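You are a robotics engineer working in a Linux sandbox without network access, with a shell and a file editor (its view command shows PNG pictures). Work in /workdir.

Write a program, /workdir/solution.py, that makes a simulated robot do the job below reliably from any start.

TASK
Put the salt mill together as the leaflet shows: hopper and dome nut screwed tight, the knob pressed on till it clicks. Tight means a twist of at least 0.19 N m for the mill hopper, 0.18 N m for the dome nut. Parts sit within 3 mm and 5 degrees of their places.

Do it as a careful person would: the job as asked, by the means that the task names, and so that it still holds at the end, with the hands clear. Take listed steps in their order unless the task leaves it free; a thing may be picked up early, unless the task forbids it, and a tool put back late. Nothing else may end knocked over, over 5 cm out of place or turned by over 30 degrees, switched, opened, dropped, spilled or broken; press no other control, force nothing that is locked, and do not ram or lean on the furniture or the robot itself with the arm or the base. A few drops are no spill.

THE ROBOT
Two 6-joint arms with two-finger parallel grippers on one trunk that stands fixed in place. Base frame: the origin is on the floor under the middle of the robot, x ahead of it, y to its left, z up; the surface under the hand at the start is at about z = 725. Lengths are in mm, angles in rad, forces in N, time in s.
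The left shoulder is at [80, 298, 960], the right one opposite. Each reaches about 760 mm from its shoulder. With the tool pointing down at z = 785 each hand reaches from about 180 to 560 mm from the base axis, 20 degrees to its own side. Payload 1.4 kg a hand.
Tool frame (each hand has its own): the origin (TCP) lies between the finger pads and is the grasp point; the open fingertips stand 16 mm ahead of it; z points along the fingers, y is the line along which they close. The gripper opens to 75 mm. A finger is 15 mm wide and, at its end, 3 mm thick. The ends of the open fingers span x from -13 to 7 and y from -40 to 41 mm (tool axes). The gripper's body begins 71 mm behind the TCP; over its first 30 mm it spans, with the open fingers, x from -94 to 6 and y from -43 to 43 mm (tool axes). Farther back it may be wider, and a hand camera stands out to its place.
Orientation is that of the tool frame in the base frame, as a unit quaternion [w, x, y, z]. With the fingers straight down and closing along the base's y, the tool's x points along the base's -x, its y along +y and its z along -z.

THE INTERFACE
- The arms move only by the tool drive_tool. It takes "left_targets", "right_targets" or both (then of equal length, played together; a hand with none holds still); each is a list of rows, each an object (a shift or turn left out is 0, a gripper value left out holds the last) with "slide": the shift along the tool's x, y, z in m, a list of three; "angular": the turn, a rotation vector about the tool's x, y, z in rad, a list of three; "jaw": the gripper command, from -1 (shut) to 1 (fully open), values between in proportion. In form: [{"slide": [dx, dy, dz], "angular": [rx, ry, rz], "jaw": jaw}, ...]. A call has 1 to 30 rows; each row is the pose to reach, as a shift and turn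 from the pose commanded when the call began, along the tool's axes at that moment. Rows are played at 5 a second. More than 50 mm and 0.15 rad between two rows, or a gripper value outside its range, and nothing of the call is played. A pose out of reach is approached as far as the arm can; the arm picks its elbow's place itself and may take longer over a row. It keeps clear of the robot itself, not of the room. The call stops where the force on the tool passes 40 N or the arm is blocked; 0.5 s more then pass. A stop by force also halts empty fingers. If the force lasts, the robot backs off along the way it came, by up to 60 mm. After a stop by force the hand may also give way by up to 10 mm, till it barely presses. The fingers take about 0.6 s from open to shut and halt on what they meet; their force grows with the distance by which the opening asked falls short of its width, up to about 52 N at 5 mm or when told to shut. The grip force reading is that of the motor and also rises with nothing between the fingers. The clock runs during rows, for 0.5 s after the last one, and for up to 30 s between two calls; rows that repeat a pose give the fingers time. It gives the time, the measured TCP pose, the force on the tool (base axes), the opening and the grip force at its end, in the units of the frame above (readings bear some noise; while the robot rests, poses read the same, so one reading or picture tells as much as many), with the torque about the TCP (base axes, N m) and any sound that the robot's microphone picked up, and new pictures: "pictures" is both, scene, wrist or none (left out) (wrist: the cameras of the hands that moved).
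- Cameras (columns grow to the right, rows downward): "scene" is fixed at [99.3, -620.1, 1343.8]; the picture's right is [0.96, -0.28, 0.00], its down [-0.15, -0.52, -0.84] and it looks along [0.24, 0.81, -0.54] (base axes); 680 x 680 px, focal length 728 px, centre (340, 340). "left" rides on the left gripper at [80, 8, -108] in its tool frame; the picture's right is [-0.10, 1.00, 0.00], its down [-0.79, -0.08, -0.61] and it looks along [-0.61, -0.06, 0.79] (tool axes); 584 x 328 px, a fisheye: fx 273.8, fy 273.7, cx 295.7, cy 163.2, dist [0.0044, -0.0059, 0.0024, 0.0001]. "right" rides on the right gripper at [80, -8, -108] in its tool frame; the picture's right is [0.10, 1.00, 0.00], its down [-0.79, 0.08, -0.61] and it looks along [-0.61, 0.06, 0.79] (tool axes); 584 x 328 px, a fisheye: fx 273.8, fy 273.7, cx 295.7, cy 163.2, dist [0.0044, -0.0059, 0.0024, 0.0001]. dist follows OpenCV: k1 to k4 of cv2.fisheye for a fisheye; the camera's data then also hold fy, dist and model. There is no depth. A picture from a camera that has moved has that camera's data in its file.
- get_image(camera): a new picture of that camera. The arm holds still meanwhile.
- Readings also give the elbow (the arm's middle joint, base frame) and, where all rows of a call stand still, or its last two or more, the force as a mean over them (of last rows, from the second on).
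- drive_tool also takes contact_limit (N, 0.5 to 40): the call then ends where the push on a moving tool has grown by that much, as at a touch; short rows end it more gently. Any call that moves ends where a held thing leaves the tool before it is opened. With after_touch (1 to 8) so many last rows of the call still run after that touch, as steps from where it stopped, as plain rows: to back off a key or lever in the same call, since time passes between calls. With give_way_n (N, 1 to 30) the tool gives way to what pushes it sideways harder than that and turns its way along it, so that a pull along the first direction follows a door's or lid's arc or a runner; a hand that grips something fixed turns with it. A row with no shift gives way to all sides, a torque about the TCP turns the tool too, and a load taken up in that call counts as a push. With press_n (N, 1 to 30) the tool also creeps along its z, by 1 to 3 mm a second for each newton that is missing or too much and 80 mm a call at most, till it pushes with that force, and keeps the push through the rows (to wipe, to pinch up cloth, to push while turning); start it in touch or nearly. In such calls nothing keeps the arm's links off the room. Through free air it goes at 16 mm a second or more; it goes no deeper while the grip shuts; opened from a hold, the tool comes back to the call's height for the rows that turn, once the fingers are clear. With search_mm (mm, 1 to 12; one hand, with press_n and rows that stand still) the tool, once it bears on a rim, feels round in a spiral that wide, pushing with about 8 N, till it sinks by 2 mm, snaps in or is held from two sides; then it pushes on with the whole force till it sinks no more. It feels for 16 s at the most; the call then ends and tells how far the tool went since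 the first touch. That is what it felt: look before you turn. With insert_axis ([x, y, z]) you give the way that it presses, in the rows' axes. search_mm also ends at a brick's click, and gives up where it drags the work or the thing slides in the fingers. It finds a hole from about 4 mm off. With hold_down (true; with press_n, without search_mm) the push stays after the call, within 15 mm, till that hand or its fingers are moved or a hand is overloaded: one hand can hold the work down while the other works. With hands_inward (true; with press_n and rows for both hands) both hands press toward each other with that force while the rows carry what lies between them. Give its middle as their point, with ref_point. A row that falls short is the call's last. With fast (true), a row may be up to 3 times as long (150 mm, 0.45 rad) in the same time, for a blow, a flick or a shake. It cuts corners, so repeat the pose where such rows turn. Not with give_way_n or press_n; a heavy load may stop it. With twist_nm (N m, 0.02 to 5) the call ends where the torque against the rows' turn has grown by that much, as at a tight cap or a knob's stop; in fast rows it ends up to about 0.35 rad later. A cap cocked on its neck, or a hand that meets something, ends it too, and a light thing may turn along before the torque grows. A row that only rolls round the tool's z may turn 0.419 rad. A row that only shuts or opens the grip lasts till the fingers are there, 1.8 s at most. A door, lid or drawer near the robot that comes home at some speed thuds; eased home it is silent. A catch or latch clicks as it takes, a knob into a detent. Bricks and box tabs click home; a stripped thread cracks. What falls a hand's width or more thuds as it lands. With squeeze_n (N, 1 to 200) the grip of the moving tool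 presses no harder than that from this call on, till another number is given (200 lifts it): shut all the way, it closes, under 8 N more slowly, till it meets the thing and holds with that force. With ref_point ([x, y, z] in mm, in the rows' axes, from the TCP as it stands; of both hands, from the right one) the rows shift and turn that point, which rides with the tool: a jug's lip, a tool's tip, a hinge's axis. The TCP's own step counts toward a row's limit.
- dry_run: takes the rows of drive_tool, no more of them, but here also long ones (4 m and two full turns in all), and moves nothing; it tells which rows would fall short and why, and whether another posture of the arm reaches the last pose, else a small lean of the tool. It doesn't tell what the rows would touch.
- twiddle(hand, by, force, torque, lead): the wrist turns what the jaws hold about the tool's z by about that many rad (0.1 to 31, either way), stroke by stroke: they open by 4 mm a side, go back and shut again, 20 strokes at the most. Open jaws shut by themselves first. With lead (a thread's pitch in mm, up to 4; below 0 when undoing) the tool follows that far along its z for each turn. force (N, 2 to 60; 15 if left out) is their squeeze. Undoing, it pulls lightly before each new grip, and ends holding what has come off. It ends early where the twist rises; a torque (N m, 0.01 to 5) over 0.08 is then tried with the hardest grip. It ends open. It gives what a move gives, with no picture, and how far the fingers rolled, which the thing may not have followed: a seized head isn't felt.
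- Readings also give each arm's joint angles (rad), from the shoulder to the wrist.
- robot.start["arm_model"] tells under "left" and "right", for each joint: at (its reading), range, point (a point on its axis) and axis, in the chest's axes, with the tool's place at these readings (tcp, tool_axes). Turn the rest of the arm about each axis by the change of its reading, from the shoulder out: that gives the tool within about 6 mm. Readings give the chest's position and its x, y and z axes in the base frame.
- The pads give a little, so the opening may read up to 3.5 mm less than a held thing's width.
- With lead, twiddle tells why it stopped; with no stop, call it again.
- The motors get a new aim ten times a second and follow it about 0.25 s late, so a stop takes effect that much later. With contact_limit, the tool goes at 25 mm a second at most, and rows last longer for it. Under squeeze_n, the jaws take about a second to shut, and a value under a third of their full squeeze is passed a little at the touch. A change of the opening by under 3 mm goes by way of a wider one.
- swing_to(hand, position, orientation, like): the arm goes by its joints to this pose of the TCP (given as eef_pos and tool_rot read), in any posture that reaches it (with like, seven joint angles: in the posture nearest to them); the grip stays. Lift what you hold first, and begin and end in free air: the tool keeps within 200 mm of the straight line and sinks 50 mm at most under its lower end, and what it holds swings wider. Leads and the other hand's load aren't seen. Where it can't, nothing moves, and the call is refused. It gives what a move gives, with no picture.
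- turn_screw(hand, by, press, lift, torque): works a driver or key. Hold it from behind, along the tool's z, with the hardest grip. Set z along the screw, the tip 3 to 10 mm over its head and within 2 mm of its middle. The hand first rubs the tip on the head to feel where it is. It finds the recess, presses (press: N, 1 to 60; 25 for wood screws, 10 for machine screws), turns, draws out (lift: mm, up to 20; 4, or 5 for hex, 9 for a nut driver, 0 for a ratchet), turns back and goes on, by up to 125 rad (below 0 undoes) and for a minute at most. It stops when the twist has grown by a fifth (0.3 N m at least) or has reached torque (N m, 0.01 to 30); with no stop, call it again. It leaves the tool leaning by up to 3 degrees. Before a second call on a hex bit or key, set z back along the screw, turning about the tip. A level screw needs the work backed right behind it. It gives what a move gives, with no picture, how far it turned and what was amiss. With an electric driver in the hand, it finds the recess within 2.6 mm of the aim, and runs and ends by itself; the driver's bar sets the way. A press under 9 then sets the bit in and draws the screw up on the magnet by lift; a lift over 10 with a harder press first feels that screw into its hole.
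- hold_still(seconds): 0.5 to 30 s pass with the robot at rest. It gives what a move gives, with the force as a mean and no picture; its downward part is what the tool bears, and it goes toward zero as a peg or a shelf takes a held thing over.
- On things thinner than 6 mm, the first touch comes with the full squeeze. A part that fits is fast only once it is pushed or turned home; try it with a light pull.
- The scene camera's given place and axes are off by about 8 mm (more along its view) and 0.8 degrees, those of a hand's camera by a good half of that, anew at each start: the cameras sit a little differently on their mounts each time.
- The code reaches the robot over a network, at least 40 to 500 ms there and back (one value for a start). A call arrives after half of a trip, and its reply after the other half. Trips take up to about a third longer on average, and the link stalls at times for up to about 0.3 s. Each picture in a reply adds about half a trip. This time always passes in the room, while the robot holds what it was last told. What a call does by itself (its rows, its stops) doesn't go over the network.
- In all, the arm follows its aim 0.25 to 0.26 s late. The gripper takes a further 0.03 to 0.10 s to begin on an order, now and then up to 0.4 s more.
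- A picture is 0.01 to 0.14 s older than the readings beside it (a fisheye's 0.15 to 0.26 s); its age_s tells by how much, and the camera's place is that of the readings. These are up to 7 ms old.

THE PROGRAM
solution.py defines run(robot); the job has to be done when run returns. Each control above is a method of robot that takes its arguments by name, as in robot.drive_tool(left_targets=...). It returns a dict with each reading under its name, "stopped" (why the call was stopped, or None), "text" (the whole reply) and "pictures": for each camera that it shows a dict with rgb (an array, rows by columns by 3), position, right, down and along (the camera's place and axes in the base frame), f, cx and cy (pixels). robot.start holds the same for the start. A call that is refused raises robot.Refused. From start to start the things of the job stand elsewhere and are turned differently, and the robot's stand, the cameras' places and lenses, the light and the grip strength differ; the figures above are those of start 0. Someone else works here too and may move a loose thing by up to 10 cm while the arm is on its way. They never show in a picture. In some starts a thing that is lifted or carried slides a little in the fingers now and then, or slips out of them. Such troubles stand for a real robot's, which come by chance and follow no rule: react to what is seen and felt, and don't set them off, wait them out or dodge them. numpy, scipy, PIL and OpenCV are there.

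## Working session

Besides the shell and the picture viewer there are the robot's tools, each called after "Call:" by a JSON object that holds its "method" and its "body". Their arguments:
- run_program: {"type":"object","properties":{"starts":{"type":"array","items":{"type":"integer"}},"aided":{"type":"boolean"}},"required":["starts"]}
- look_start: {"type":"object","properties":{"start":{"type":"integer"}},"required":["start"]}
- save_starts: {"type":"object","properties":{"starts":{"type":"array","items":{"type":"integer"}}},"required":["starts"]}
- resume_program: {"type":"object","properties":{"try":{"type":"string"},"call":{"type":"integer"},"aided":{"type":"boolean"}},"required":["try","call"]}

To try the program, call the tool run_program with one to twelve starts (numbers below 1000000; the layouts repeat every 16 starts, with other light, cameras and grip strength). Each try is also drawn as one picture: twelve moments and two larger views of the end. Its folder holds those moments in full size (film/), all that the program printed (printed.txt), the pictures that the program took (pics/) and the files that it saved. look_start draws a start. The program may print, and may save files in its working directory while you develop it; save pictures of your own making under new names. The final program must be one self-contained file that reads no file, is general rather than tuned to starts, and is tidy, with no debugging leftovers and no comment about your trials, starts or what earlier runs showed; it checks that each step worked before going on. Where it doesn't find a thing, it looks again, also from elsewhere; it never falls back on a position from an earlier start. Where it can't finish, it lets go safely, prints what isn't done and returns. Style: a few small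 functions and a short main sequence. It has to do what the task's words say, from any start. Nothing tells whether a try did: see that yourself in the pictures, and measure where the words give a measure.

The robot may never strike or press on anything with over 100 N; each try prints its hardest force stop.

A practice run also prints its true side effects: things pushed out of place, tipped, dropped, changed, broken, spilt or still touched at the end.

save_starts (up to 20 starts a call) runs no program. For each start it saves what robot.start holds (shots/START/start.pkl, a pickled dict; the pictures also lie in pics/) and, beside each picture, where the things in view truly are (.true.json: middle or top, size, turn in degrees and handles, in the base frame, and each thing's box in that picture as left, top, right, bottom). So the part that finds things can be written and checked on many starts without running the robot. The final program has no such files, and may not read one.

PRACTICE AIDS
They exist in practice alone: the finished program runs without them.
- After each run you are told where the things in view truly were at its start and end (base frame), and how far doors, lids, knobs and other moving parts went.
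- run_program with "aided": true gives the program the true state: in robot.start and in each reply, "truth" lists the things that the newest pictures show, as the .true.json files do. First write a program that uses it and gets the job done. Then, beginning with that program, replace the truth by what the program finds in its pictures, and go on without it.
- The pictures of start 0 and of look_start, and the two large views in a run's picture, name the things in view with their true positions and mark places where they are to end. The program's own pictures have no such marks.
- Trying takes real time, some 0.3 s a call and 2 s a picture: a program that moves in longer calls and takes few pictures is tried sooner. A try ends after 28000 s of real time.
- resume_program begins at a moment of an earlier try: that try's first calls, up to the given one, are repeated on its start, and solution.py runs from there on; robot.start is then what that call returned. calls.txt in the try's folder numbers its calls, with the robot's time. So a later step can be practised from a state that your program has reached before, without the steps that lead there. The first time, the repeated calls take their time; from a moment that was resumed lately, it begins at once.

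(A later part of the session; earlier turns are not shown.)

```bash
cd /workdir && cat src/f_bench.py src/g_hands.py
```

```text
# ---------------------------------------------------------------- the bench: where things are, and ways between them

# What stands around the work, from the foot of the mill's base: leaflet, shelf, bottles and the neighbouring tables.
SURROUNDINGS = Shape(Hull([(x, y, z) for x, z in ((86, 0), (170, 212), (280, 0)) for y in (-265, 245)]),
                     box((105, 600), (-310, 900), (278, 700)), box((-117, 280), (303, 470), (0, 208)),
                     box((-190, 280), (370, 900), (0, 60)), box((-260, 400), (-800, -288), (-50, 16)),
                     box((-200, 400), (-800, -335), (0, 62)))
TRUNK = Shape(box((-150, 105), (-150, 150), (0, 1080)), box((-150, 90), (-100, 100), (1080, 1400)))
TABLE_LOW, TABLE_HIGH = np.array([-235, -280]), np.array([85, 300])
YAWS = {"base": range(-24, 25, 4), "drawer": range(0, 360, 6), "crank": range(0, 360, 5), "spindle rest": range(0, 90, 6)}
FIRST_LOOKS = ((330, 260, 990, -45, 20, 15), (340, 150, 985, 20, 35, 0), (330, 30, 975, 0, 12, 10),
               (320, 60, 1040, -25, 30, 10), (330, 170, 965, -5, -5, 0))
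CLOSER_LOOKS = ((-170, 170, 900, 0, 0, 0), (-180, 30, 890, -15, 5, 10), (-70, 60, 910, -35, 25, 0),
                (-120, 120, 880, 25, 40, -10), (-50, 190, 920, -10, 22, 15), (-110, 180, 900, -70, 15, 0))

# Balls (x, y, z, radius) that fill a finger and the rest of the hand, in the tool's frame.
FINGER_BALLS = np.array([(x, r, z, r) for z, r, xs in ((14.5, 1.7, (5.5, -2)), (6, 3, (4, -8)), (-4, 4, (3, -6, -15)),
                         (-18, 6, (1, -12, -25)), (-35, 9.5, (-2, -20, -40)), (-50, 13, (-6, -30, -55, -80))) for x in xs])
HAND_BALLS = np.array([(x, y, -75, 20) for x in (-14, -44, -74) for y in (-27, 0, 27)] + [(-88, 0, -94, 20)]
                      + [(-44, 0, z, 33) for z in (-110, -140, -170)] + [(x, 0, -123, 11) for x in (5, 30, 55)]
                      + [(90, y, -120, 19) for y in (-9, 9)])
LINK_BALLS = [(3, (x, 0, z), 37) for x, z in ((-80, 74), (-50, 74), (-60, 35), (0, 0))] + [
    (2, (-60, 0, z), 40) for z in (50, 100, 150, 200)] + [(2, (0, 0, 0), 55)]


def mirrored(side, x, y, z, yaw, pitch, roll, origin=(0, 0)):
    """A pose given for the left hand, for either hand."""
    sign = -SIGN[side]
    return tool((origin[0] + x, origin[1] + sign * y, z), sign * yaw, pitch, sign * roll)


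def balls_of(frames, opening):
    """An arm as balls, the fingers' first."""
    hand = np.vstack([(FINGER_BALLS + [0, opening / 2, 0, 0]) * [1, sign, 1, 1] for sign in (-1, 1)] + [HAND_BALLS])
    return np.vstack([np.c_[apply(frames[6], hand[:, :3]), hand[:, 3]]]
                     + [np.r_[apply(frames[link], centre), radius] for link, centre, radius in LINK_BALLS])


def clearest(views, shape, pose):
    points = apply(pose, shape.inside)
    return sorted(views, key=lambda view: -view.sees(points).mean() / np.linalg.norm(view.pose[:3, 3] - pose[:3, 3]))[:6]


class Bench:
    """What the robot knows of the table, and its ways of looking and moving there."""

    def __init__(self, robot):
        self.arms = {side: Arm(robot, side) for side in SIGN}
        self.poses, self.room = {}, [(TRUNK, np.eye(4))]
        self.sight, self.origin, self.built, self.searches = None, None, {"base": np.eye(4)}, 0

    def things(self, *but):
        return [(SHAPES[name], pose) for name, pose in self.poses.items() if name not in but]

    def other(self, arm):
        return self.arms["left" if arm.side == "right" else "right"]

    def holder(self, name):
        return next((arm for arm in self.arms.values() if arm.held == name), None)

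    def clearance(self, arm, poses, opening, things, theirs=None, load=None):
        """The room that the arm has at each pose of the hand."""
        postures = [arm.frames(np.clip(arm.joints_at(pose), LOWEST - 0.1, HIGHEST + 0.1)) for pose in poses]
        balls = np.array([balls_of(frames, opening) for frames in postures])
        room = distance_to(things + self.room, balls[..., :3], 80)
        body = slice(2 * len(FINGER_BALLS), None)
        room[:, body] = np.minimum(room[:, body], balls[:, body, 2] - TABLE)
        if theirs is not None:
            room = np.minimum(room, (cdist(balls[..., :3].reshape(-1, 3), theirs[:, :3]) - theirs[:, 3] - 10).min(1).reshape(room.shape))
        room = (room - balls[..., 3]).min(1)
        if load is not None:
            carried = np.array([apply(frames[6], load) for frames in postures])
            room = np.minimum(room, distance_to(things + self.room, carried, 40).min(1) - 2)
        return room

    def travel(self, arm, goal, opening=None):
        """Moves the hand to goal by the clearest of several ways up, over and down."""
        load = apply(arm.grip, SHAPES[arm.held].inside) if arm.held else None
        start, other, ways = arm.pose, self.other(arm), []
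        theirs = balls_of(other.frames(other.joints), other.opening)
        for rise, pull in product((0, 40, 90, 150), (0, 90)):
            top = max(start[2, 3], goal[2, 3]) + rise
            corners = [start] + [moved(pose, (-pull, 0, top - pose[2, 3])) for pose in (start, goal)] + [goal]
            for way in [corners] + [[start, goal]] * (rise + pull == 0):
                poses = [pose for a, b in zip(way, way[1:]) for pose in between(a, b, 28)]
                room = self.clearance(arm, poses, max(opening or 0, arm.opening), self.things(), theirs, load)
                strain = sum(max(0, -slack(arm.joints_at(pose))) for pose in poses)
                ways.append(((np.maximum(28 - room, 0) ** 2).sum() + 3 * len(poses) + 300 * strain, room, poses))
        _, room, poses = min(ways, key=lambda way: way[0])
        if room.min() < min(-3, room[0] - 3):
            raise Trouble("no free way")
        slow_end = between(poses[-2], poses[-1], 10) if len(poses) > 1 else poses
        arm.follow(poses[:-1] + slow_end, opening, rest=2)
        before = arm.readings_at(([start] + poses)[-2])
        arm.learn_friction(before, np.sign(arm.q - before) * (np.abs(arm.q - before) > 0.012))

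    def park(self, arm):
        goal = mirrored(arm.side, 300, 350, 1020, 0, 10, 0)
        if np.linalg.norm(goal - arm.pose) > 40:
            self.travel(arm, goal)

    def look(self, arm):
        view = self.sight.locate(arm.picture())
        arm.errors, arm.play = self.sight.errors[arm.side], view.play
        return view

    def pictures_from(self, looks, origin=(0, 0)):
        """Pictures from both hands; with each search their places shift a little."""
        views, origin = [], np.add(origin, 25 * bool(self.searches) * turn(2, 2.4 * self.searches)[:2, 0])
        for arm in [arm for arm in self.arms.values() if not arm.held]:
            self.park(self.other(arm))
            for look in looks:
                poses = [moved(mirrored(arm.side, *look, origin), rise * UP) for rise in range(0, 121, 30)]
                self.travel(arm, poses[self.clearance(arm, poses, 75, self.things()).clip(max=20).argmax()], 75)
                views.append(arm.picture())
        return views

    def calibrate(self, views):
        self.sight = Sight(views)
        for arm in self.arms.values():
            arm.errors = self.sight.errors[arm.side]

    def level(self, views):
        """Corrects the robot's stand so that the things found have their feet on the table."""
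        feet = np.array([pose[:3, 3] for name, pose in self.poses.items() if name != "spindle"])
        middle = feet.mean(0)
        slope = np.linalg.lstsq(feet[:, :2] - middle[:2], feet[:, 2] - middle[2], rcond=None)[0]
        change = frame((*middle[:2], TABLE), rot([-slope[1], slope[0], 0])) @ frame(-middle)
        self.poses = {name: upright(apply(change, pose[:3, 3]), heading(pose)) for name, pose in self.poses.items()}
        self.sight.points = apply(change, self.sight.points)
        for item in views + list(self.arms.values()):
            item.stand = change @ item.stand
        for view in views:
            view.place(self.sight.errors[view.side])

    def find_base(self, views):
        self.calibrate(views)
        if not self.find("base", Plan(views, (300, -200), (720, 300))):
            raise Trouble("the base was not found")
        self.level(views)

    def survey(self):
        """Calibrates both arms by sight, and finds the base and then all other things."""
        self.poses, self.room = {}, self.room[:1]
        views = self.pictures_from(FIRST_LOOKS)
        self.find_base(views)
        self.origin = self.poses["base"][:2, 3]
        self.room.append((SURROUNDINGS, frame((*self.origin, TABLE))))
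        views += self.pictures_from(CLOSER_LOOKS, self.origin)
        self.find_base(views)
        self.find_loose(views)
        self.level(views)

    def find_loose(self, views):
        self.poses = {name: pose for name, pose in self.poses.items() if name in self.built or pose[2, 3] > TABLE + 40}
        plan = Plan(views, self.origin + TABLE_LOW, self.origin + TABLE_HIGH)
        for name in SHAPES:
            if name not in self.poses and not self.holder(name):
                self.find(name, plan)

    def search(self):
        """Looks over the table again, for the mill and the loose things."""
        self.searches += 1
        views = [self.sight.locate(view) for view in self.pictures_from(CLOSER_LOOKS, self.origin)]
        if not self.measure(["base"], clearest(views, SHAPES["base"], self.poses["base"]), least=0.3):
            self.poses = {"base": self.poses["base"]}
            self.find("base", Plan(views, self.poses["base"][:2, 3] - 130, self.poses["base"][:2, 3] + 130))
        self.set_mill(self.poses["base"])
        self.find_loose(views)

    def set_mill(self, base):
        """Notes that the base, with all that is built on it, stands on the table there."""
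        base = upright((*base[:2, 3], TABLE), heading(base))
        self.poses.update({name: base @ pose for name, pose in self.built.items()})

    def find(self, name, plan):
        """Seeks a thing in a plan of the table, by its edges and its colour."""
        shape, others, found = SHAPES[name], self.things(name), []
        if name == "spindle":
            candidates = [(0.5, moved(pose, 6 * UP)) for other, pose in self.poses.items() if other == "spindle rest"]
        else:
            candidates = [(score, pose) for score, pose in plan.candidates(shape, [upright((0, 0, 0), yaw) for yaw in np.radians(YAWS.get(name, [0]))], 24)
                          if distance_to(others, apply(pose, shape.inside), -99).min() > 0]
        for score, pose in candidates[:6]:
            if found and max(merit for merit, _ in found) > 0.6 and score < 0.6 * candidates[0][0]:
                break
            views = clearest(plan.views, shape, pose)
            motion, quality = fit([(shape, pose)], views, np.r_[2, 2, 2, 0, 0, 0.04 * (name in YAWS)], others, pose[:3, 3])
            found.append((quality + score / 2 - plan.discolour(shape, motion @ pose, views), motion @ pose))
        score, pose = max(found, key=lambda pair: pair[0], default=(0, None))
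        if score > 0.45:
            self.poses[name] = pose
        return score > 0.45

    def measure(self, names, views, shift=3.0, height=1.2, lean=0.0, spin=0.05, along=(), least=0.2):
        """Corrects the pose of things, as one body, from views; things named in along go with them. Tells if they are there."""
        spread = np.r_[shift, shift, height, lean, lean, spin * (names[0] in YAWS)]
        motion, quality = fit([(SHAPES[name], self.poses[name]) for name in names], views, spread,
                              self.things(*names) + self.loads(), self.poses[names[0]][:3, 3])
        self.note("measure", names, views, motion, quality)
        if quality > least:
            self.poses.update({name: motion @ self.poses[name] for name in {*names, *along}})
        return quality > least

    def loads(self):
        """The parts that are held, and the hands that hold them."""
        return [thing for arm in self.arms.values() if arm.held
                for thing in [(SHAPES[arm.held], arm.pose @ arm.grip)] + hand_shapes(arm.pose, arm.opening + 2)]

    def measure_grip(self, arm, views, lean=0.03):
        """Corrects the pose of the held part in the hand, allowing for a slip if it fits badly; tells if it is there."""
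        hand, fits = views[0].hand, []
        for shift, lean in ((1.5, lean), (4, 0.12)):
            spread = np.r_[shift, 0.8, shift, 0.008, lean, 0.06 * (arm.held in YAWS)]
            motion, quality = fit([(SHAPES[arm.held], hand @ arm.grip)], views, spread, self.things() + self.loads()[1:],
                                  apply(hand, (0, 0, 10)), turn(2, np.radians(tool_angles(hand)[0])))
            self.note("grip", [arm.held], views, motion, quality)
            fits.append((quality - 0.08 * len(fits), motion))
            if quality > 0.45:
                break
        quality, motion = max(fits, key=lambda pair: pair[0])
        if quality > 0.15:
            arm.grip = inverse(hand) @ motion @ hand @ arm.grip
        return quality > 0.15


# ---------------------------------------------------------------- picking up and putting down

Grip = namedtuple("Grip", "point width opening lift yaws pitches")
ANY, PITCHES = range(0, 360, 15), (20, 27, 34, 41)

# How far down the fingertips reach on each part, its width there, the opening to come with, the hand's way up and its headings.
GRIPS = {
    "base": Grip((0, 0, 72), 47.4, 68, 30, ANY, PITCHES),
    "drawer": Grip((-22, 0, 19), 56, 75, 40, (0, 180), (27, 34)),
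    "burr ring": Grip((0, 0, 10.5), 35.4, 55, 32, ANY, PITCHES),
    "spindle": Grip((0, 0, 50), 12, 36, 35, ANY, PITCHES),
    "hopper": Grip((0, 0, 32), 57.4, 75, 40, ANY, PITCHES),
    "lid": Grip((0, 0, 11), 26, 46, 32, ANY, PITCHES),
    "collar": Grip((0, 0, 1.2), 33.2, 53, 30, ANY, PITCHES[:3]),
    "crank": Grip((0, 0, 1.2), 24.4, 44, 35, (-25, -12, 0, 12, 25, 170, 180, 190), PITCHES[:3]),
    "dome nut": Grip((0, 0, 1.5), 26.2, 46, 35, ANY, PITCHES[:3]),
    "knob": Grip((0, 0, 11), 29.6, 50, 40, ANY, PITCHES),
}
Choice = namedtuple("Choice", "cost arm grasp goal")
NO_CHOICE = Choice(50, None, None, None)


def grasp_of(name, yaw, pitch):
    """The hand's pose in the part's frame."""
    return tool(GRIPS[name].point + 5.5 * np.sin(np.radians(pitch)) * UP, yaw, pitch) @ frame(-FINGERTIP)


def grips(arm, name):
    return -4.5 < arm.opening - GRIPS[name].width < 2


def spun(pose, yaws):
    return [pose @ upright((0, 0, 0), yaw) for yaw in np.radians(yaws)]


class Hands(Bench):
    """Picks parts up and puts them down."""

    def awkwardness(self, arm, name, hand, rise, known):
        """The cost of having the hand at a pose and rise mm above it; over 50 it cannot be done."""
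        key = (arm.side, rise, *np.round(hand[:3], 1).ravel() + 0.0)
        if key not in known:
            poses = [hand, moved(hand, rise * UP)]
            joints = [arm.joints_at(pose) for pose in poses]
            free = min(map(slack, joints))
            room = self.clearance(arm, poses, GRIPS[name].opening, self.things(name)).min() if free > 0 else 0
            known[key] = 99 if room < 2 else ((max(0, 16 - room) / 5) ** 2 + (max(0, 0.3 - free) / 0.15) ** 2
                                              + (joints[0][5] / 1.3) ** 2 + ((tool_angles(hand)[1] - 18) / 20) ** 2)
        return known[key]

    def choose(self, name, start, goals, hover=30, known=None, sweep=(0,)):
        """The best arm and grasp for bringing a part from start to one of the goals."""
        grip, known, best = GRIPS[name], {} if known is None else known, NO_CHOICE
        for arm, yaw, pitch in product(self.arms.values(), grip.yaws, grip.pitches):
            grasp = grasp_of(name, yaw, pitch)
            cost = self.awkwardness(arm, name, start @ grasp, grip.lift, known)
            for goal in goals if cost < best.cost else ():
                total = cost + max(self.awkwardness(arm, name, moved(pose, 14 * UP) @ grasp, hover - 14, known) for pose in spun(goal, sweep))
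                if total < best.cost:
                    best = Choice(total, arm, grasp, goal)
        return best

    def free_spots(self, name, here, keep_free):
        """A few free places on the table for a part, the nearer to here the better, each at several headings."""
        shape = SHAPES[name]
        low, high = self.origin + TABLE_LOW, self.origin + TABLE_HIGH
        spots = np.array(list(product(np.arange(low[0], high[0], 12), np.arange(low[1], high[1], 12), [TABLE])))
        room = distance_to(self.things(name) + self.room + list(keep_free), spots + 4 * UP, 150)
        room = np.minimum(room, np.minimum(spots[:, :2] - low, high - spots[:, :2]).min(1) + 12) - shape.half[:2].max()
        merit, chosen = np.minimum(room, 45) - 0.05 * np.linalg.norm(spots - here[:3, 3], axis=1), []
        while len(chosen) < 5 and room[merit.argmax()] > 12:
            chosen.append(spots[merit.argmax()])
            merit[np.linalg.norm(spots - chosen[-1], axis=1) < 50] = -999
        return [[pose @ frame(-shape.middle * [1, 1, 0]) for pose in spun(frame(spot), range(0, 360, 30))] for spot in chosen]

    def pick(self, name, choice):
        """Looks at a part from above and grips it."""
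        arm, grip = choice.arm, GRIPS[name]
        if arm is None:
            raise Trouble(f"the {name} is out of reach")
        self.park(self.other(arm))
        if self.poses[name][2, 3] < TABLE + 12:
            self.poses[name][2, 3] = TABLE + 6 * (name == "spindle")
        self.travel(arm, moved(self.poses[name] @ choice.grasp, grip.lift * UP), grip.opening)
        if not self.measure([name], [self.look(arm)], least=0.28):
            if name not in self.built:
                del self.poses[name]
            raise Trouble(f"the {name} is not where it was seen")
        hand = self.poses[name] @ choice.grasp
        arm.go(moved(hand, 6 * UP), 12)
        arm.go(hand, 4)
        arm.settle(hand, FINGERTIP, 1.2, 1.2, tries=6)
        arm.jaws(0, squeeze_n=200)
        if not grips(arm, name):
            arm.jaws(grip.opening)
            arm.rise(grip.lift)
            raise Trouble(f"the fingers missed the {name}")
        arm.held, arm.grip = name, inverse(arm.pose) @ self.poses.pop(name)
        arm.grip[1, 3] -= apply(arm.grip, grip.point)[1]
        self.measure_grip(arm, [self.look(arm)], lean=0.005)

    def ease(self, arm, opening):
        """Takes the push off the hand, then opens it."""
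        arm.drive([arm.q + arm.sag + np.clip(arm.aim - arm.q - arm.sag, -FRICTION / 2, FRICTION / 2)])
        arm.jaws(opening)

    def let_go(self, arm, rise=30):
        name = arm.held
        self.poses[name], arm.held = arm.pose @ arm.grip, None
        self.ease(arm, min(75, arm.opening + 16))
        arm.rise(rise)
        return name

    def put_down(self, arm, goal):
        """Stands the held part on the table."""
        self.travel(arm, moved(goal, 22 * UP) @ inverse(arm.grip))
        arm.go(moved(goal, -1.5 * UP) @ inverse(arm.grip), 6)
        name = self.let_go(arm, GRIPS[arm.held].lift)
        self.poses[name] = upright((*self.poses[name][:2, 3], TABLE), heading(self.poses[name]) * (name in YAWS))
        self.measure([name], [self.look(arm)])

    def set_aside(self, name, keep_free=(), then=(), sweep=(0,)):
        """Moves a part to a free place; with then, to one from which it can be brought to one of those goals."""
        known, options = {}, [(99, NO_CHOICE)]
        for goals in self.free_spots(name, self.poses[name], keep_free):
            for goal in goals:
                choice = self.choose(name, self.poses[name], [goal], known=known)
                further = self.choose(name, goal, then, 30, known, sweep).cost if then and choice.arm else 0
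                options.append((choice.cost + further, choice))
            if min(cost for cost, _ in options) < 5:
                break
        choice = min(options, key=lambda option: option[0] + 99 * (option[1].arm is None))[1]
        self.pick(name, choice)
        choice.arm.rise(25)
        self.put_down(choice.arm, choice.goal)

    def clear(self, zone, but):
        """Sets aside the parts that stand in a zone."""
        for name in self.standing_in(zone, but):
            self.set_aside(name, zone)

    def standing_in(self, zone, but):
        return [name for name, pose in self.poses.items()
                if name not in but and distance_to(zone, apply(pose, SHAPES[name].inside)).min() < 0]

    def handiest(self, arm, goals, hover=30):
        """The goal that the held part can best be brought to."""
        return min(goals, key=lambda goal: self.awkwardness(arm, arm.held, moved(goal, 14 * UP) @ inverse(arm.grip), hover - 14, {}))

    def fetch(self, name, goals, hover, keep_free=(), sweep=(0,)):
        """Picks a part up so that it can be brought to one of the goals; returns the arm and that goal."""
        if self.holder(name):
            return self.holder(name), self.handiest(self.holder(name), goals, hover)
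        if name not in self.poses:
            raise Trouble(f"the {name} was not found")
        choice = self.choose(name, self.poses[name], goals, hover, sweep=sweep)
        for bearable in (20, 30, 49):
            if choice.cost > bearable and name != "spindle":
                self.set_aside(name, keep_free, [moved(goal, (hover - 30) * UP) for goal in goals], sweep)
                choice = self.choose(name, self.poses[name], goals, hover, sweep=sweep)
        self.pick(name, choice)
        choice.arm.rise(25, 6)
        return choice.arm, choice.goal
```

```bash
cd /workdir && cat src/h_steps.py src/i_main.py; cat mock.py
```

```text
# ---------------------------------------------------------------- putting the mill together

# For each stacked part, heights of its foot over the base's: where it can catch on the way down, and where it sits.
Fit = namedtuple("Fit", "ledges seat")
FITS = {
    "burr ring": Fit((82,), 72),
    "spindle": Fit((82, 72), 62),
    "hopper": Fit((82.5,), 78),
    "lid": Fit((183, 171, 150, 127), 121),
    "collar": Fit((183, 171), 150),
    "crank": Fit((183, 171), 159),
    "dome nut": Fit((182.7,), 177),
    "knob": Fit((177,), 164),
}
SEARCH = [np.zeros(3)] * 3 + [radius * turn(2, radius + np.radians(angle))[0]
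                              for radius in (0.7, 1.5, 1.0, 2.2) for angle in (0, 180, 60, 240, 120, 300)]

# For each screwed part: the height at which the fingers turn it and their squeeze, the degrees of a row when it runs free and
# of a step when it is tightened, its turns and its final seat.
Thread = namedtuple("Thread", "height squeeze row step turns seat")
THREADS = {"hopper": Thread(114, 8, 6, 2, 2.3, 72), "dome nut": Thread(177, 13, 7.5, 4, 6.7, 171)}
TIGHT_AT_WRIST, TIGHT_AT_CRANK = 0.38, 0.25

DRAWER_HOME = frame((-5.6, 0, 11.5))
CORRIDOR = Shape(box((-175, -58), (-52, 52), (0, 100)))
ELBOW_ROOM = Shape(box((-95, 80), (-85, 85), (0, 100)))
MILL_WEIGHT, CRANK_LENGTH, CRANK_HEADING = 11.0, 70, -np.pi / 2


class Assembly(Hands):
    """The steps of the leaflet."""

    def on_base(self, pose):
        return inverse(self.poses["base"]) @ pose

    def height_of(self, pose):
        return pose[2, 3] - self.poses["base"][2, 3]

    def swung(self, pose, angle):
        """A pose turned about the mill's axis."""
        return self.poses["base"] @ upright((0, 0, 0), angle) @ self.on_base(pose)

    def watch(self, arm, hands, point):
        """Puts the other camera where it sees a point from the side, clear of arm with its hand at any of hands."""
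        watcher, options = self.other(arm), []
        busy = np.vstack([balls_of(arm.frames(arm.joints_at(hand)), arm.opening + 16) for hand in hands])
        for away, bearing, rise, aside, pitch in product((185, 215, 250, 290), range(-110, 111, 15), (0.2, 0.45), (-42, -28, 28, 42), (15, 32, 50)):
            pose = tool((0, 0, 0), bearing + aside, pitch)
            eye = point + turn(2, np.radians(bearing)) @ [-away, 0, away * rise]
            pose[:3, 3] = eye - apply(pose, camera_mount(watcher.side)[:3, 3])
            sight = (point - eye) @ (pose @ camera_mount(watcher.side))[:3, :3]
            across = abs(np.sin(np.radians(bearing - tool_angles(hands[0])[0])))
            if -0.45 < sight[1] / sight[2] < (0.25 if abs(aside) > 30 else 0.0):
                options.append((np.hypot(1, rise) * away / (across + 0.05), eye, pose))
        for _, eye, pose in sorted(options, key=lambda option: option[0]):
            if (slack(watcher.joints_at(pose)) > 0.12 and self.clearance(watcher, [pose], 0, self.things(), busy)[0] > 15
                    and distance_to(hand_shapes(hands[0], arm.opening), np.linspace(eye, point, 20)[:-5]).min() > 0):
                self.travel(watcher, pose, 0)
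                return [watcher]
        return []

    def locate_mill(self, views):
        """Measures the mill in the first view, and brings the other views into line with that."""
        self.set_mill(self.poses["base"])
        steady = [name for name in self.built if name not in ("crank", "knob")]
        if not any(self.measure(steady, views[:1], shift, 0.7, spin=spin, along=self.built, least=least)
                   for shift, spin, least in ((2, 0.015, 0.33), (5, 0.06, 0.22))):
            raise Trouble("the mill is not where it stood")
        mill = [(SHAPES[name], self.poses[name]) for name in steady]
        for view in views[1:]:
            motion, quality = fit(mill, [view], np.r_[2, 2, 2, 0, 0, 0], self.loads(), self.poses["base"][:3, 3])
            self.note("watcher", [], motion[:3, 3], quality, view.support)
            if quality > 0.2:
                view.pose = inverse(motion) @ view.pose

    def set_crank(self, yaw):
        self.built["crank"] = upright(FITS["crank"].seat * UP, yaw)
        if "knob" in self.built:
            self.built["knob"] = self.built["crank"] @ frame((CRANK_LENGTH, 0, FITS["knob"].seat - FITS["crank"].seat))
        self.poses.update({name: self.poses["base"] @ self.built[name] for name in ("crank", "knob") if name in self.built})

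    def locate_crank(self, views):
        """Finds the crank on the mill, beginning at the heading that it had; returns its heading from the base's."""
        names, before = [name for name in ("crank", "knob") if name in self.built], heading(self.built["crank"])
        for offset in sorted(np.radians(np.arange(-180, 180, 7.5)), key=abs):
            self.set_crank(before + offset)
            if self.measure(names, views, 0.7, 0.7, 0.012, 0.06, least=0.42 if offset else 0.35):
                self.built.update({name: self.on_base(self.poses[name]) for name in names})
                return heading(self.built["crank"])
        self.set_crank(before)
        raise Trouble("the crank is not seen on the mill")

    # The drawer and the base

    def insert_drawer(self):
        """Slides the drawer half-way in; held askew, it enters with one corner and is then guided by that side."""
        corridor = [(CORRIDOR, self.poses["base"])]
        self.clear(corridor, ("base", "drawer"))
        arm, _ = self.fetch("drawer", [self.poses["base"] @ frame((-100, 0, 10))], 45, corridor)
        rear = lambda x, y, z, yaw: self.poses["base"] @ upright((x, y, z), yaw) @ frame((-39, 0, 0)) @ inverse(arm.grip)
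        reached = lambda: apply(self.on_base(arm.pose @ arm.grip), (39, 0, 0))
        for side in (1, -1, 1, -1):
            self.travel(arm, rear(-75, 0, 55, 0))
            self.sight_in(arm, [arm])
            arm.go(rear(-55, -4 * side, 20, -0.14 * side), 8)
            arm.settle(rear(-54, -4 * side, 11.3, -0.14 * side), apply(arm.grip, (39, 0, 0)), 1.5, 3, 6, 6)
            arm.dip(reached()[2] - 9)
            self.note("rear", ["drawer"], reached())
            way = [arm.pose] + [rear(x, y * side, 10, yaw * side) for x, y, yaw in
                                ((-43, -4, -0.14), (-42, 4, -0.14), (-34, 3, -0.07), (-25, 0, 0))]
            arm.follow([pose for a, b in zip(way, way[1:]) for pose in between(a, b, 2.5)], force=-UP)
            self.note("rear", ["drawer"], reached())
            if reached()[0] > -37:
                arm.go(rear(-2, 0, 10.5, 0), 4)
                self.note("rear", ["drawer"], reached())
            if reached()[0] > -18:
                self.let_go(arm, 45)
                self.built["drawer"] = frame((self.on_base(self.poses["drawer"])[0, 3], 0, DRAWER_HOME[2, 3]))
                return
            arm.go(rear(-70, 0, 13, 0), 5)
        raise Trouble("the drawer does not enter its bay")

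    def drawer_gap(self, arm):
        """How far the drawer stands out, by sight."""
        views = [self.look(arm)]
        self.set_mill(self.poses["base"])
        if not self.measure(["base"], views, 2, 0.5, spin=0.02, along=self.built):
            raise Trouble("the mill is not where it stood")
        fits = [fit([(SHAPES["drawer"], self.poses["drawer"] @ frame((shift, 0, 0)))], views, np.r_[4, 0.3, 0.6, 0, 0.02, 0.003],
                    self.things("drawer"), self.poses["drawer"][:3, 3], self.poses["base"][:3, :3]) + (shift,) for shift in (0, -10, -20)]
        motion, quality, shift = max(fits, key=lambda found: found[1])
        self.poses["drawer"] = motion @ self.poses["drawer"] @ frame((shift, 0, 0))
        self.note("drawer", ["drawer"], views, motion, quality)
        gap = max(0, DRAWER_HOME[0, 3] - self.on_base(self.poses["drawer"])[0, 3])
        self.built["drawer"] = DRAWER_HOME @ frame((-gap * (gap > 1.2), 0, 0))
        return gap

    def shut_drawer(self):
        """Pushes the drawer home by its knob."""
        behind = lambda gap, up=0: self.poses["base"] @ DRAWER_HOME @ tool((-67 - gap, 0, 19 + up), 0, 32) @ frame(-FINGERTIP)
        gap = DRAWER_HOME[0, 3] - self.built["drawer"][0, 3]
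        arm = max(self.arms.values(), key=lambda arm: slack(arm.joints_at(behind(gap + 14))))
        self.park(self.other(arm))
        for _ in range(3):
            self.travel(arm, behind(gap + 14, 40), 60)
            gap = self.drawer_gap(arm)
            if gap < 1.2:
                return
            arm.jaws(0)
            arm.go(behind(gap + 12), 10)
            arm.go(behind(6), 5)
            arm.go(behind(-2), 2, force=self.poses["base"][:3, 0] * 1.5)
            self.note("pushed", ["drawer"], (inverse(behind(0)) @ arm.pose)[:3, 3])
            self.built["drawer"], gap = DRAWER_HOME, 0
            self.set_mill(self.poses["base"])
            arm.go(behind(14), 6)
        raise Trouble("the drawer does not go home")

    def draw_near(self):
        """Slides the base, with most of its weight on the hand, to where both arms can work above it."""
        start, options = self.poses["base"], []
        for x, y in product(min(self.origin[0] - 40, 455) - np.array([0, 15]), range(-30, 46, 15)):
            way = [upright(spot) for spot in np.linspace(start[:3, 3], (x, y, TABLE), 6)]
            zone = [(ELBOW_ROOM, pose) for pose in way[1:]]
            names = self.standing_in(zone, self.built)
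            options.append((len(names) + 50 * ("spindle rest" in names) + abs(y - 15) / 30 + np.linalg.norm(way[-1] - start) / 100, zone))
        zone = min(options, key=lambda option: option[0])[1]
        self.clear(zone, [*self.built, "spindle rest", "spindle"])
        goal = zone[-1][1]
        choice = self.choose("base", self.poses["base"], [goal])
        self.pick("base", choice)
        arm, hand, lead = choice.arm, choice.arm.pose, np.zeros(3)
        for share in (0.25, 0.5, 0.75, 1):
            arm.drive([arm.readings_at(hand) + arm.lead(arm.q, share * MILL_WEIGHT * UP)] * 2)
        for _ in range(3):
            arm.go(moved(goal, lead) @ inverse(arm.grip), 6, force=MILL_WEIGHT * UP)
            miss = (goal - arm.pose @ arm.grip)[:3, 3] * [1, 1, 0]
            self.note("slid", ["base"], miss, tilt(arm.pose @ arm.grip), (arm.pose @ arm.grip)[2, 3])
            lead = np.clip(lead + miss, -30, 30)
            if np.linalg.norm(miss) < 8:
                break
        rest = arm.readings_at(upright((*(arm.pose @ arm.grip)[:2, 3], TABLE), heading(arm.pose @ arm.grip)) @ inverse(arm.grip))
        arm.drive(list(np.linspace(arm.aim, rest, 9)[1:]) + [rest])
        self.let_go(arm, 45)
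        self.locate_mill([self.look(arm)])
        if np.linalg.norm((self.poses["base"] - goal)[:3, 3]) > 25:
            raise Trouble("the base does not slide")

    # Stacking parts on the axis

    def place(self, name, height):
        """Where a part's foot is in line with its place, at a height over the base's foot."""
        anchor = self.poses["base"] if "spindle" not in self.built or name == "hopper" else self.poses["spindle"]
        start = apply(self.poses["crank"], (CRANK_LENGTH, 0, 15)) if name == "knob" else anchor[:3, 3]
        return start + anchor[:3, 2] * (self.poses["base"][2, 3] + height - start[2])

    def sight_in(self, arm, eyes):
        """Measures the mill, its spindle and the held part in new pictures."""
        views = [self.look(eye) for eye in eyes]
        self.locate_mill(views)
        if arm.held == "knob":
            self.locate_crank(views)
        elif "hopper" in self.built:
            self.measure(["spindle"], views, 0.4, 0.3, 0.012 if "lid" in self.built else 0.004, along=list(self.built)[6:])
        if not grips(arm, arm.held) or not self.measure_grip(arm, views):
            raise Trouble(f"the {arm.held} is not seen in the hand")

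    def offer(self, name, yaws=ANY, sweep=(0,)):
        """Fetches a part and holds it over its place; returns the arm, the hand's pose by height, and the arms that look on."""
        ledges, seat = FITS[name]
        over = 20 + max(self.height_of(self.poses[part]) + SHAPES[part].high[2] for part in self.built)
        arm, goal = self.fetch(name, spun(upright(self.place(name, seat), heading(self.poses["base"])), yaws), over - seat,
                               [(ELBOW_ROOM, self.poses["base"])], sweep)
        hand = lambda height, yaw=sweep[0]: upright(self.place(name, height), heading(goal) + np.radians(yaw)) @ inverse(arm.grip)
        self.travel(arm, hand(over))
        hands = [hand(height, yaw) for height in (over, ledges[0], seat) for yaw in sweep]
        eyes = [arm] + self.watch(arm, hands, self.place(name, ledges[0] - 10))
        self.note("offer", [name], [tool_angles(eye.pose) for eye in eyes], SIGN[arm.side])
        self.sight_in(arm, eyes)
        return arm, hand, eyes

    def pass_ledge(self, arm, hand, ledge, eyes, sweep=(0,)):
        """Lines the held part up over a ledge and dips it past; where it catches, it tries again a little aside or turned."""
        height = lambda: self.height_of(arm.pose @ arm.grip)
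        if height() < ledge - 4:
            return
        if height() > ledge + 9:
            arm.go(hand(ledge + 7), 6)
        for count, offset in enumerate(SEARCH):
            yaw, further = sweep[count % len(sweep)], sweep[(count + 1) % len(sweep)]
            arm.settle(moved(hand(ledge, yaw), offset), arm.grip[:3, 3], gap=3, tries=8)
            if count % 3 == 0:
                self.sight_in(arm, eyes)
                arm.settle(moved(hand(ledge, yaw), offset), arm.grip[:3, 3], gap=3)
            self.note("over", [arm.held], ledge, offset, ((arm.pose - hand(ledge)) @ arm.grip)[:3, 3])
            arm.dip(9)
            self.note("dipped", [arm.held, "spindle"], ((arm.pose - hand(ledge)) @ arm.grip)[:3, 3])
            if height() > ledge - 2.5:
                if further == yaw:
                    arm.dip(7)
                else:
                    arm.follow([hand(ledge - 3 - 3 * share, yaw + share * (further - yaw)) for share in np.linspace(0, 1, 13)[1:]])
                self.note("again", [arm.held, "spindle"], ((arm.pose - hand(ledge)) @ arm.grip)[:3, 3])
            if height() < ledge - 2.5:
                return
            arm.dip(-3)
        raise Trouble(f"the {arm.held} catches on its way down")

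    def lower(self, arm, seat):
        """Lowers the held part straight down to its seat."""
        hand, short = arm.pose, lambda: self.height_of(arm.pose @ arm.grip) - seat
        depth = short()
        for _ in range(4):
            before = short()
            arm.go(moved(hand, (max(before - 14, -3) - depth) * UP), 3)
            self.note("lowered", [arm.held], short(), (arm.pose - hand)[:2, 3])
            if short() < 1 or short() > before - 1:
                break

    def leave(self, arm, eyes):
        """Lets go of a part on the mill and makes sure that it sits there."""
        name = self.let_go(arm, 25)
        self.poses[name] = upright(self.place(name, FITS[name].seat), heading(self.poses[name]))
< truncated lines 266-267 >
...     self.locate_mill(views)
        seen = self.measure([name], views, 1, 3, 0.05)
        self.note("height", [name], self.height_of(self.poses[name]))
        if seen and self.height_of(self.poses[name]) > FITS[name].seat + 3.5:
            raise Trouble(f"the {name} does not sit")
        self.built[name] = upright(FITS[name].seat * UP, heading(self.on_base(self.poses[name])))

    def stack(self, name, yaws=ANY, sweep=(0,)):
        """Puts a part on the mill's axis."""
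        ledges, seat = FITS[name]
        arm, hand, eyes = self.offer(name, yaws, sweep)
        for ledge in ledges + ledges[-1:]:
            self.pass_ledge(arm, hand, ledge, eyes, sweep)
            if ledge == ledges[-1]:
                self.lower(arm, seat)
                self.sight_in(arm, eyes)
                if self.height_of(arm.pose @ arm.grip) < min(seat + 6, (seat + ledge) / 2):
                    return self.leave(arm, eyes)
        raise Trouble(f"the {name} does not go down")

    # Screwing

    def strokes(self, name, helper):
        """An arm, its poses round a part on the mill's axis by heading, and the first and last heading of a stroke."""
        options, offsets = [], np.arange(-70, 71, 5)
        theirs = helper and balls_of(helper.frames(helper.joints), 0)
        for arm, pitch in product([arm for arm in self.arms.values() if arm is not helper], (15, 20, 25, 30)):
            hand = lambda yaw, rise=0, pitch=pitch: (tool(apply(self.poses["base"], (THREADS[name].height + rise) * UP), yaw, pitch)
                                                     @ frame(-FINGERTIP))
            ahead = np.degrees(np.arctan2(*(self.poses["base"][:3, 3] - shoulder(arm.side))[1::-1]))
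            poses = [hand(ahead + offset) for offset in offsets]
            free = self.clearance(arm, poses, GRIPS[name].width + 16, self.things(name, "crank", "spindle"), theirs) > 0
            free &= [slack(arm.joints_at(pose)) > 0.05 for pose in poses]
            span = [np.abs(offsets)[~free & (sign * offsets >= 0)].min(initial=75) - 5 for sign in (-1, 1)]
            options.append((sum(span) - 2 * pitch - 99 * (min(span) < 10), arm, hand, ahead + span[1], ahead - span[0]))
        _, arm, hand, first, last = max(options, key=lambda option: option[0])
        if first - last < 30:
            raise Trouble(f"there is no room to turn the {name}")
        return arm, hand, first, last

    def tighten(self, name, arm, start, span, tightness):
        """Turns a part on in small steps with the hardest grip; tells if it has got tight."""
        arm.settle(start, FINGERTIP, 1.2, 2, tries=6)
        arm.jaws(0, squeeze_n=200)
        hand, step = arm.pose, THREADS[name].step
        if not grips(arm, name) or (hand - start)[2, 3] < -4:
            return False
        for angle in np.arange(step, span, step):
            arm.follow([self.swung(hand, np.radians(part - angle)) for part in (step / 2, 0)], rest=0)
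            self.note("torque", [name, "spindle", "base"], tightness(arm), arm.twist(), (arm.aim - arm.q) * 1000)
            if tightness(arm) > 1:
                return True
            if angle > 6 * step and tightness(arm) < 0.3:
                break
        return False

    def screw(self, name, tightness, helper=None):
        """Runs a part down its thread with light strokes, then tightens it. tightness gives the share of the torque wanted."""
        thread, opening = THREADS[name], GRIPS[name].width + 16
        arm, hand, first, last = self.strokes(name, helper)
        self.note("strokes", [name], first, last, tool_angles(hand(0)), SIGN[arm.side])
        if not helper:
            self.park(self.other(arm))
        self.travel(arm, hand(first, 38), opening)
        self.locate_mill([self.look(arm)])
        arm.go(hand(first), 6)
        sweep, turns, firm = np.linspace(first, last, int((first - last) / thread.row) + 2), 0, False
        span = min(first - last, 25 * thread.step)
        while turns < thread.turns + 2.5:
            turns += (first - last) / 360
            if firm:
                tight = self.tighten(name, arm, hand((first + last + span) / 2), span, tightness)
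                firm = tightness(arm) > 0.4 or turns > thread.turns + 1
                self.ease(arm, opening)
                if tight:
                    return self.leave_screwed(name, arm)
            else:
                arm.settle(hand(first), FINGERTIP, 2.5, 3, tries=2)
                try:
                    arm.follow([hand(yaw) for yaw in sweep[1:]], 0, -UP, 0, squeeze_n=thread.squeeze, twist_nm=0.2)
                    firm = turns > thread.turns or (helper and tightness(arm) > 0.45)
                except Trouble:
                    firm = True
                self.note("stroke", [name, "spindle", "crank"], turns, arm.opening, tightness(arm), (arm.pose - hand(last))[:3, 3])
            start, now = (first + last + span) / 2 if firm else first, tool_angles(arm.pose)[0]
            arm.follow([hand(yaw, 1) for yaw in np.linspace(now, start, int(abs(start - now) / 7.5) + 2)[1:]], opening, rest=0)
        raise Trouble(f"the {name} does not get tight")

    def leave_screwed(self, name, arm):
        """Takes the hand off a tight part and makes sure that it has gone all the way down."""
        arm.rise(38)
        self.built[name] = frame(THREADS[name].seat * UP)
        views = [self.look(arm)]
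        self.locate_mill(views)
        if self.measure([name], views, 0.6, 2, 0.01) and self.height_of(self.poses[name]) > THREADS[name].seat + 4:
            raise Trouble(f"the {name} is stuck above its seat")

    def screw_hopper(self):
        self.screw("hopper", lambda arm: arm.twist() / TIGHT_AT_WRIST)

    def screw_nut(self):
        """The spindle would turn with the nut, so the right hand's shut fingers stand in the crank's way and feel the torque."""
        helper = self.arms["right"]
        stop = lambda back, up=0: self.poses["base"] @ tool((8, -55, 161 + up), 74, 79) @ frame(-FINGERTIP - (0, 0, back))
        self.park(self.other(helper))
        self.travel(helper, stop(36, 15), 0)
        self.locate_mill([self.look(helper)])
        helper.go(stop(36), 8)
        helper.go(stop(0), 5)
        helper.settle(stop(0), FINGERTIP, 1.5, 2, tries=4)
        helper.drive([helper.q] * 2)

        def tightness(arm):
            helper.read(arm.reply)
            force = STIFFNESS[4] * (helper.aim - helper.q + FRICTION)[4] / (LINKS[6] + FINGERTIP)[2]
            self.note("stop", [], self.height_of(helper.pose @ frame(FINGERTIP)))
            return max(force * (CRANK_LENGTH - 8) / TIGHT_AT_CRANK, arm.twist() / (1.5 * TIGHT_AT_WRIST))

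        self.screw("dome nut", tightness, helper)
        helper.go(stop(40) @ frame((0, 12, 0)), 6)
        self.set_crank(np.radians(-85))
        views = [self.look(self.other(helper))]
        self.locate_mill(views)
        self.locate_crank(views)

    # The knob

    def press_knob(self):
        """Sets the knob on the crank's pin and presses no harder than it needs to click."""
        arm, hand, eyes = self.offer("knob")
        arm.heard = ""
        self.pass_ledge(arm, hand, FITS["knob"].ledges[0], eyes)
        self.lower(arm, FITS["knob"].seat)
        rest = arm.readings_at(arm.pose)
        for force in range(4, 29, 3):
            self.note("press", ["knob", "crank", "lid"], force, self.height_of(arm.pose @ arm.grip))
            if "snap" in arm.heard or "click" in arm.heard:
                self.built["knob"] = self.on_base(arm.pose @ arm.grip)
                return self.swing_crank(arm)
            if self.height_of(arm.pose @ arm.grip) < FITS["knob"].seat - 14:
                break
            lead = arm.lead(rest, -force * UP)
            arm.drive([rest + lead + np.clip(lead, -FRICTION, FRICTION)] * 2)
        raise Trouble("the knob does not click")

    def swing_crank(self, arm):
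        """With the knob in the hand, brings the crank level and toward the heading that the leaflet shows; then lets go."""
        knob = self.on_base(arm.pose @ arm.grip)
        yaw = np.arctan2(knob[1, 3], knob[0, 3])
        angle = np.clip(wrap(CRANK_HEADING - yaw), -0.5, 0.5)
        self.set_crank(yaw)
        level = moved(arm.pose, (self.poses["knob"] - arm.pose @ arm.grip)[:3, 3])
        arm.follow([self.swung(level, part) for part in np.linspace(0, angle, int(abs(angle) / 0.04) + 2)])
        arm.settle(self.swung(level, angle), arm.grip[:3, 3], 1.5, 2.5, tries=3)
        self.note("swung", ["knob", "crank", "spindle", "lid"], angle)
        self.let_go(arm, 40)
        self.set_crank(yaw + angle)

    def aim_crank(self):
        """Makes sure that the knob is on and that the crank points as in the leaflet."""
        for _ in range(9):
            miss = wrap(CRANK_HEADING - heading(self.built["crank"]))
            choice = self.choose("knob", self.poses["knob"], [self.swung(self.poses["knob"], np.clip(miss, -0.5, 0.5))])
            arm = min(self.arms.values(), key=lambda arm: np.linalg.norm((arm.pose - self.poses["knob"])[:3, 3]))
            if np.linalg.norm((arm.pose - self.poses["knob"])[:3, 3]) > 90 and choice.arm:
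                arm = choice.arm
                self.park(self.other(arm))
                self.travel(arm, moved(self.poses["knob"] @ choice.grasp, 40 * UP), 50)
            views = [self.look(arm)]
            self.locate_mill(views)
            if abs(wrap(CRANK_HEADING - self.locate_crank(views))) < 0.055:
                return
            self.pick("knob", choice)
            self.swing_crank(choice.arm)
        raise Trouble("the crank does not point the right way")

    # Trouble

    def free_hands(self):
        """Lets go of the mill, and stands a part that is still held on the table; the spindle, which cannot stand, is kept."""
        for arm in self.arms.values():
            arm.relax()
            if arm.held:
                arm.jaws(0)
                arm.held = arm.held if arm.opening > GRIPS[arm.held].width / 2 else None
            if arm.held in self.built:
                self.let_go(arm, 40)
                self.set_mill(self.poses["base"])
            elif not arm.held and 5 < arm.opening < 70:
                self.ease(arm, arm.opening + 12)
                arm.rise(35)
        for arm in self.arms.values():
            part = arm.held and arm.pose @ arm.grip
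            if arm.held and np.linalg.norm((part - self.poses["base"])[:2, 3]) < 20:
                arm.rise(max(0, 25 + 175 * ("spindle" in self.built) - self.height_of(part)), 3)
            if arm.held not in (None, "spindle"):
                self.park(self.other(arm))
                spots = self.free_spots(arm.held, part, [(ELBOW_ROOM, self.poses["base"]), (CORRIDOR, self.poses["base"])])
                self.put_down(arm, self.handiest(arm, sum(spots, [])))


# ---------------------------------------------------------------- the job

TRIES = 4
STEPS = (
    ("find the parts", Assembly.survey),
    ("put the drawer in", Assembly.insert_drawer),
    ("push the drawer home", Assembly.shut_drawer),
    ("draw the base within reach", Assembly.draw_near),
    ("put the burr ring in", lambda job: job.stack("burr ring")),
    ("put the spindle in", lambda job: job.stack("spindle")),
    ("put the hopper on", lambda job: job.stack("hopper")),
    ("screw the hopper tight", Assembly.screw_hopper),
    ("put the lid on", lambda job: job.stack("lid")),
    ("put the collar on", lambda job: job.stack("collar")),
    ("put the crank on", lambda job: job.stack("crank", range(-30, 121, 15), (24, -24))),
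    ("put the dome nut on", lambda job: job.stack("dome nut")),
    ("screw the dome nut tight", Assembly.screw_nut),
    ("press the knob on", Assembly.press_knob),
    ("point the crank as the leaflet shows", Assembly.aim_crank),
    ("see that the drawer has stayed home", Assembly.shut_drawer),
)


def attempt(robot, job, label, step):
    """Tries a step; after trouble it frees the hands, looks the table over and tries again. Tells if it was done."""
    for count in range(TRIES):
        try:
            if count and step is Assembly.survey:
                job.searches += 1
            elif count:
                job.free_hands()
                job.search()
            step(job)
            return True
        except (Trouble, robot.Refused) as trouble:
            print(f"Trying to {label}: {trouble}")
    return False


def withdraw(robot, job):
    """Puts down what is held and takes both hands away from the work."""
    try:
        if any(arm.held for arm in job.arms.values()):
            job.free_hands()
        for arm in job.arms.values():
            job.park(arm)
    except (Trouble, robot.Refused) as trouble:
        print(f"Taking the hands away: {trouble}")


def run(robot):
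    job, to_do = Assembly(robot), list(STEPS)
    while to_do and attempt(robot, job, *to_do[0]):
        to_do.pop(0)
    withdraw(robot, job)
    print("Not done: " + "; ".join(label for label, _ in to_do) if to_do else "The mill is put together.")
"runs solution.py's main from a checkpoint against an ideal arm with no vision, to catch coding errors"
import sys,json,pickle,os,numpy as np
src=open('/workdir/solution.py').read(); G={'__name__':'sol'}; exec(compile(src,'solution.py','exec'),G); globals().update({k:v for k,v in G.items() if k[0]!='_'})
ck=sys.argv[1]; D=pickle.load(open(ck+'.pkl','rb')); key=json.load(open(ck+'.key'))
os.makedirs('/tmp/mock',exist_ok=True); os.chdir('/tmp/mock'); open('trace.txt','w')
class Fake:
    Refused=RuntimeError
    def __init__(s):
        s.q={k:a['q'].copy() for k,a in D['arms'].items()}; s.aim={k:a['aim'].copy() for k,a in D['arms'].items()}; s.op={k:a['opening'] for k,a in D['arms'].items()}; s.t=key[0]; s.start=s.reply()
    def reply(s):
        r=dict(time_s=s.t,text='',stopped=None)
        for k,q in s.q.items():
            P=chain(k,q)[6]; r.update({k+'_eef_pos':P[:3,3].tolist(),k+'_tool_rot':np.roll(Rotation.from_matrix(P[:3,:3]).as_quat(),1),k+'_joint angles':np.insert(q,2,0),k+'_grip_width':s.op[k],k+'_force':[0,0,0]})
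        return r
    def drive_tool(s,**kw):
        for k in s.q:
            P=chain(k,s.aim[k])[6]
            for w in kw.get(k+'_targets',[]):
                s.aim[k]=joints_for(k,P@frame(np.array(w['slide'])*1000,rot(w['angular']))); s.q[k]=s.aim[k]-np.clip(s.aim[k]-s.q[k],-FRICTION,FRICTION); s.t+=0.2
                if 'jaw' in w: s.op[k]=(w['jaw']+1)*37.5 or WIDTH[0]
        s.t+=0.9; return s.reply()
    def swing_to(s,hand,**kw): s.aim[hand]=s.q[hand].copy(); s.t+=1; return s.reply()
    def hold_still(s,seconds): return s.reply()
WIDTH=[0]
class V: support=0
def look(self,arm): v=V(); v.side=arm.side; v.hand=v.pose=arm.pose; return v
def measure(self,names,*a,**k):
    if names[0] in GRIPS: WIDTH[0]=GRIPS[names[0]].width-1
    return True
Bench.look=look; Bench.measure=measure; Bench.measure_grip=lambda *a,**k:True; G['fit']=lambda *a,**k:(np.eye(4),0.5)
if len(sys.argv)>2: exec(sys.argv[2])
G['run'](Fake())
```

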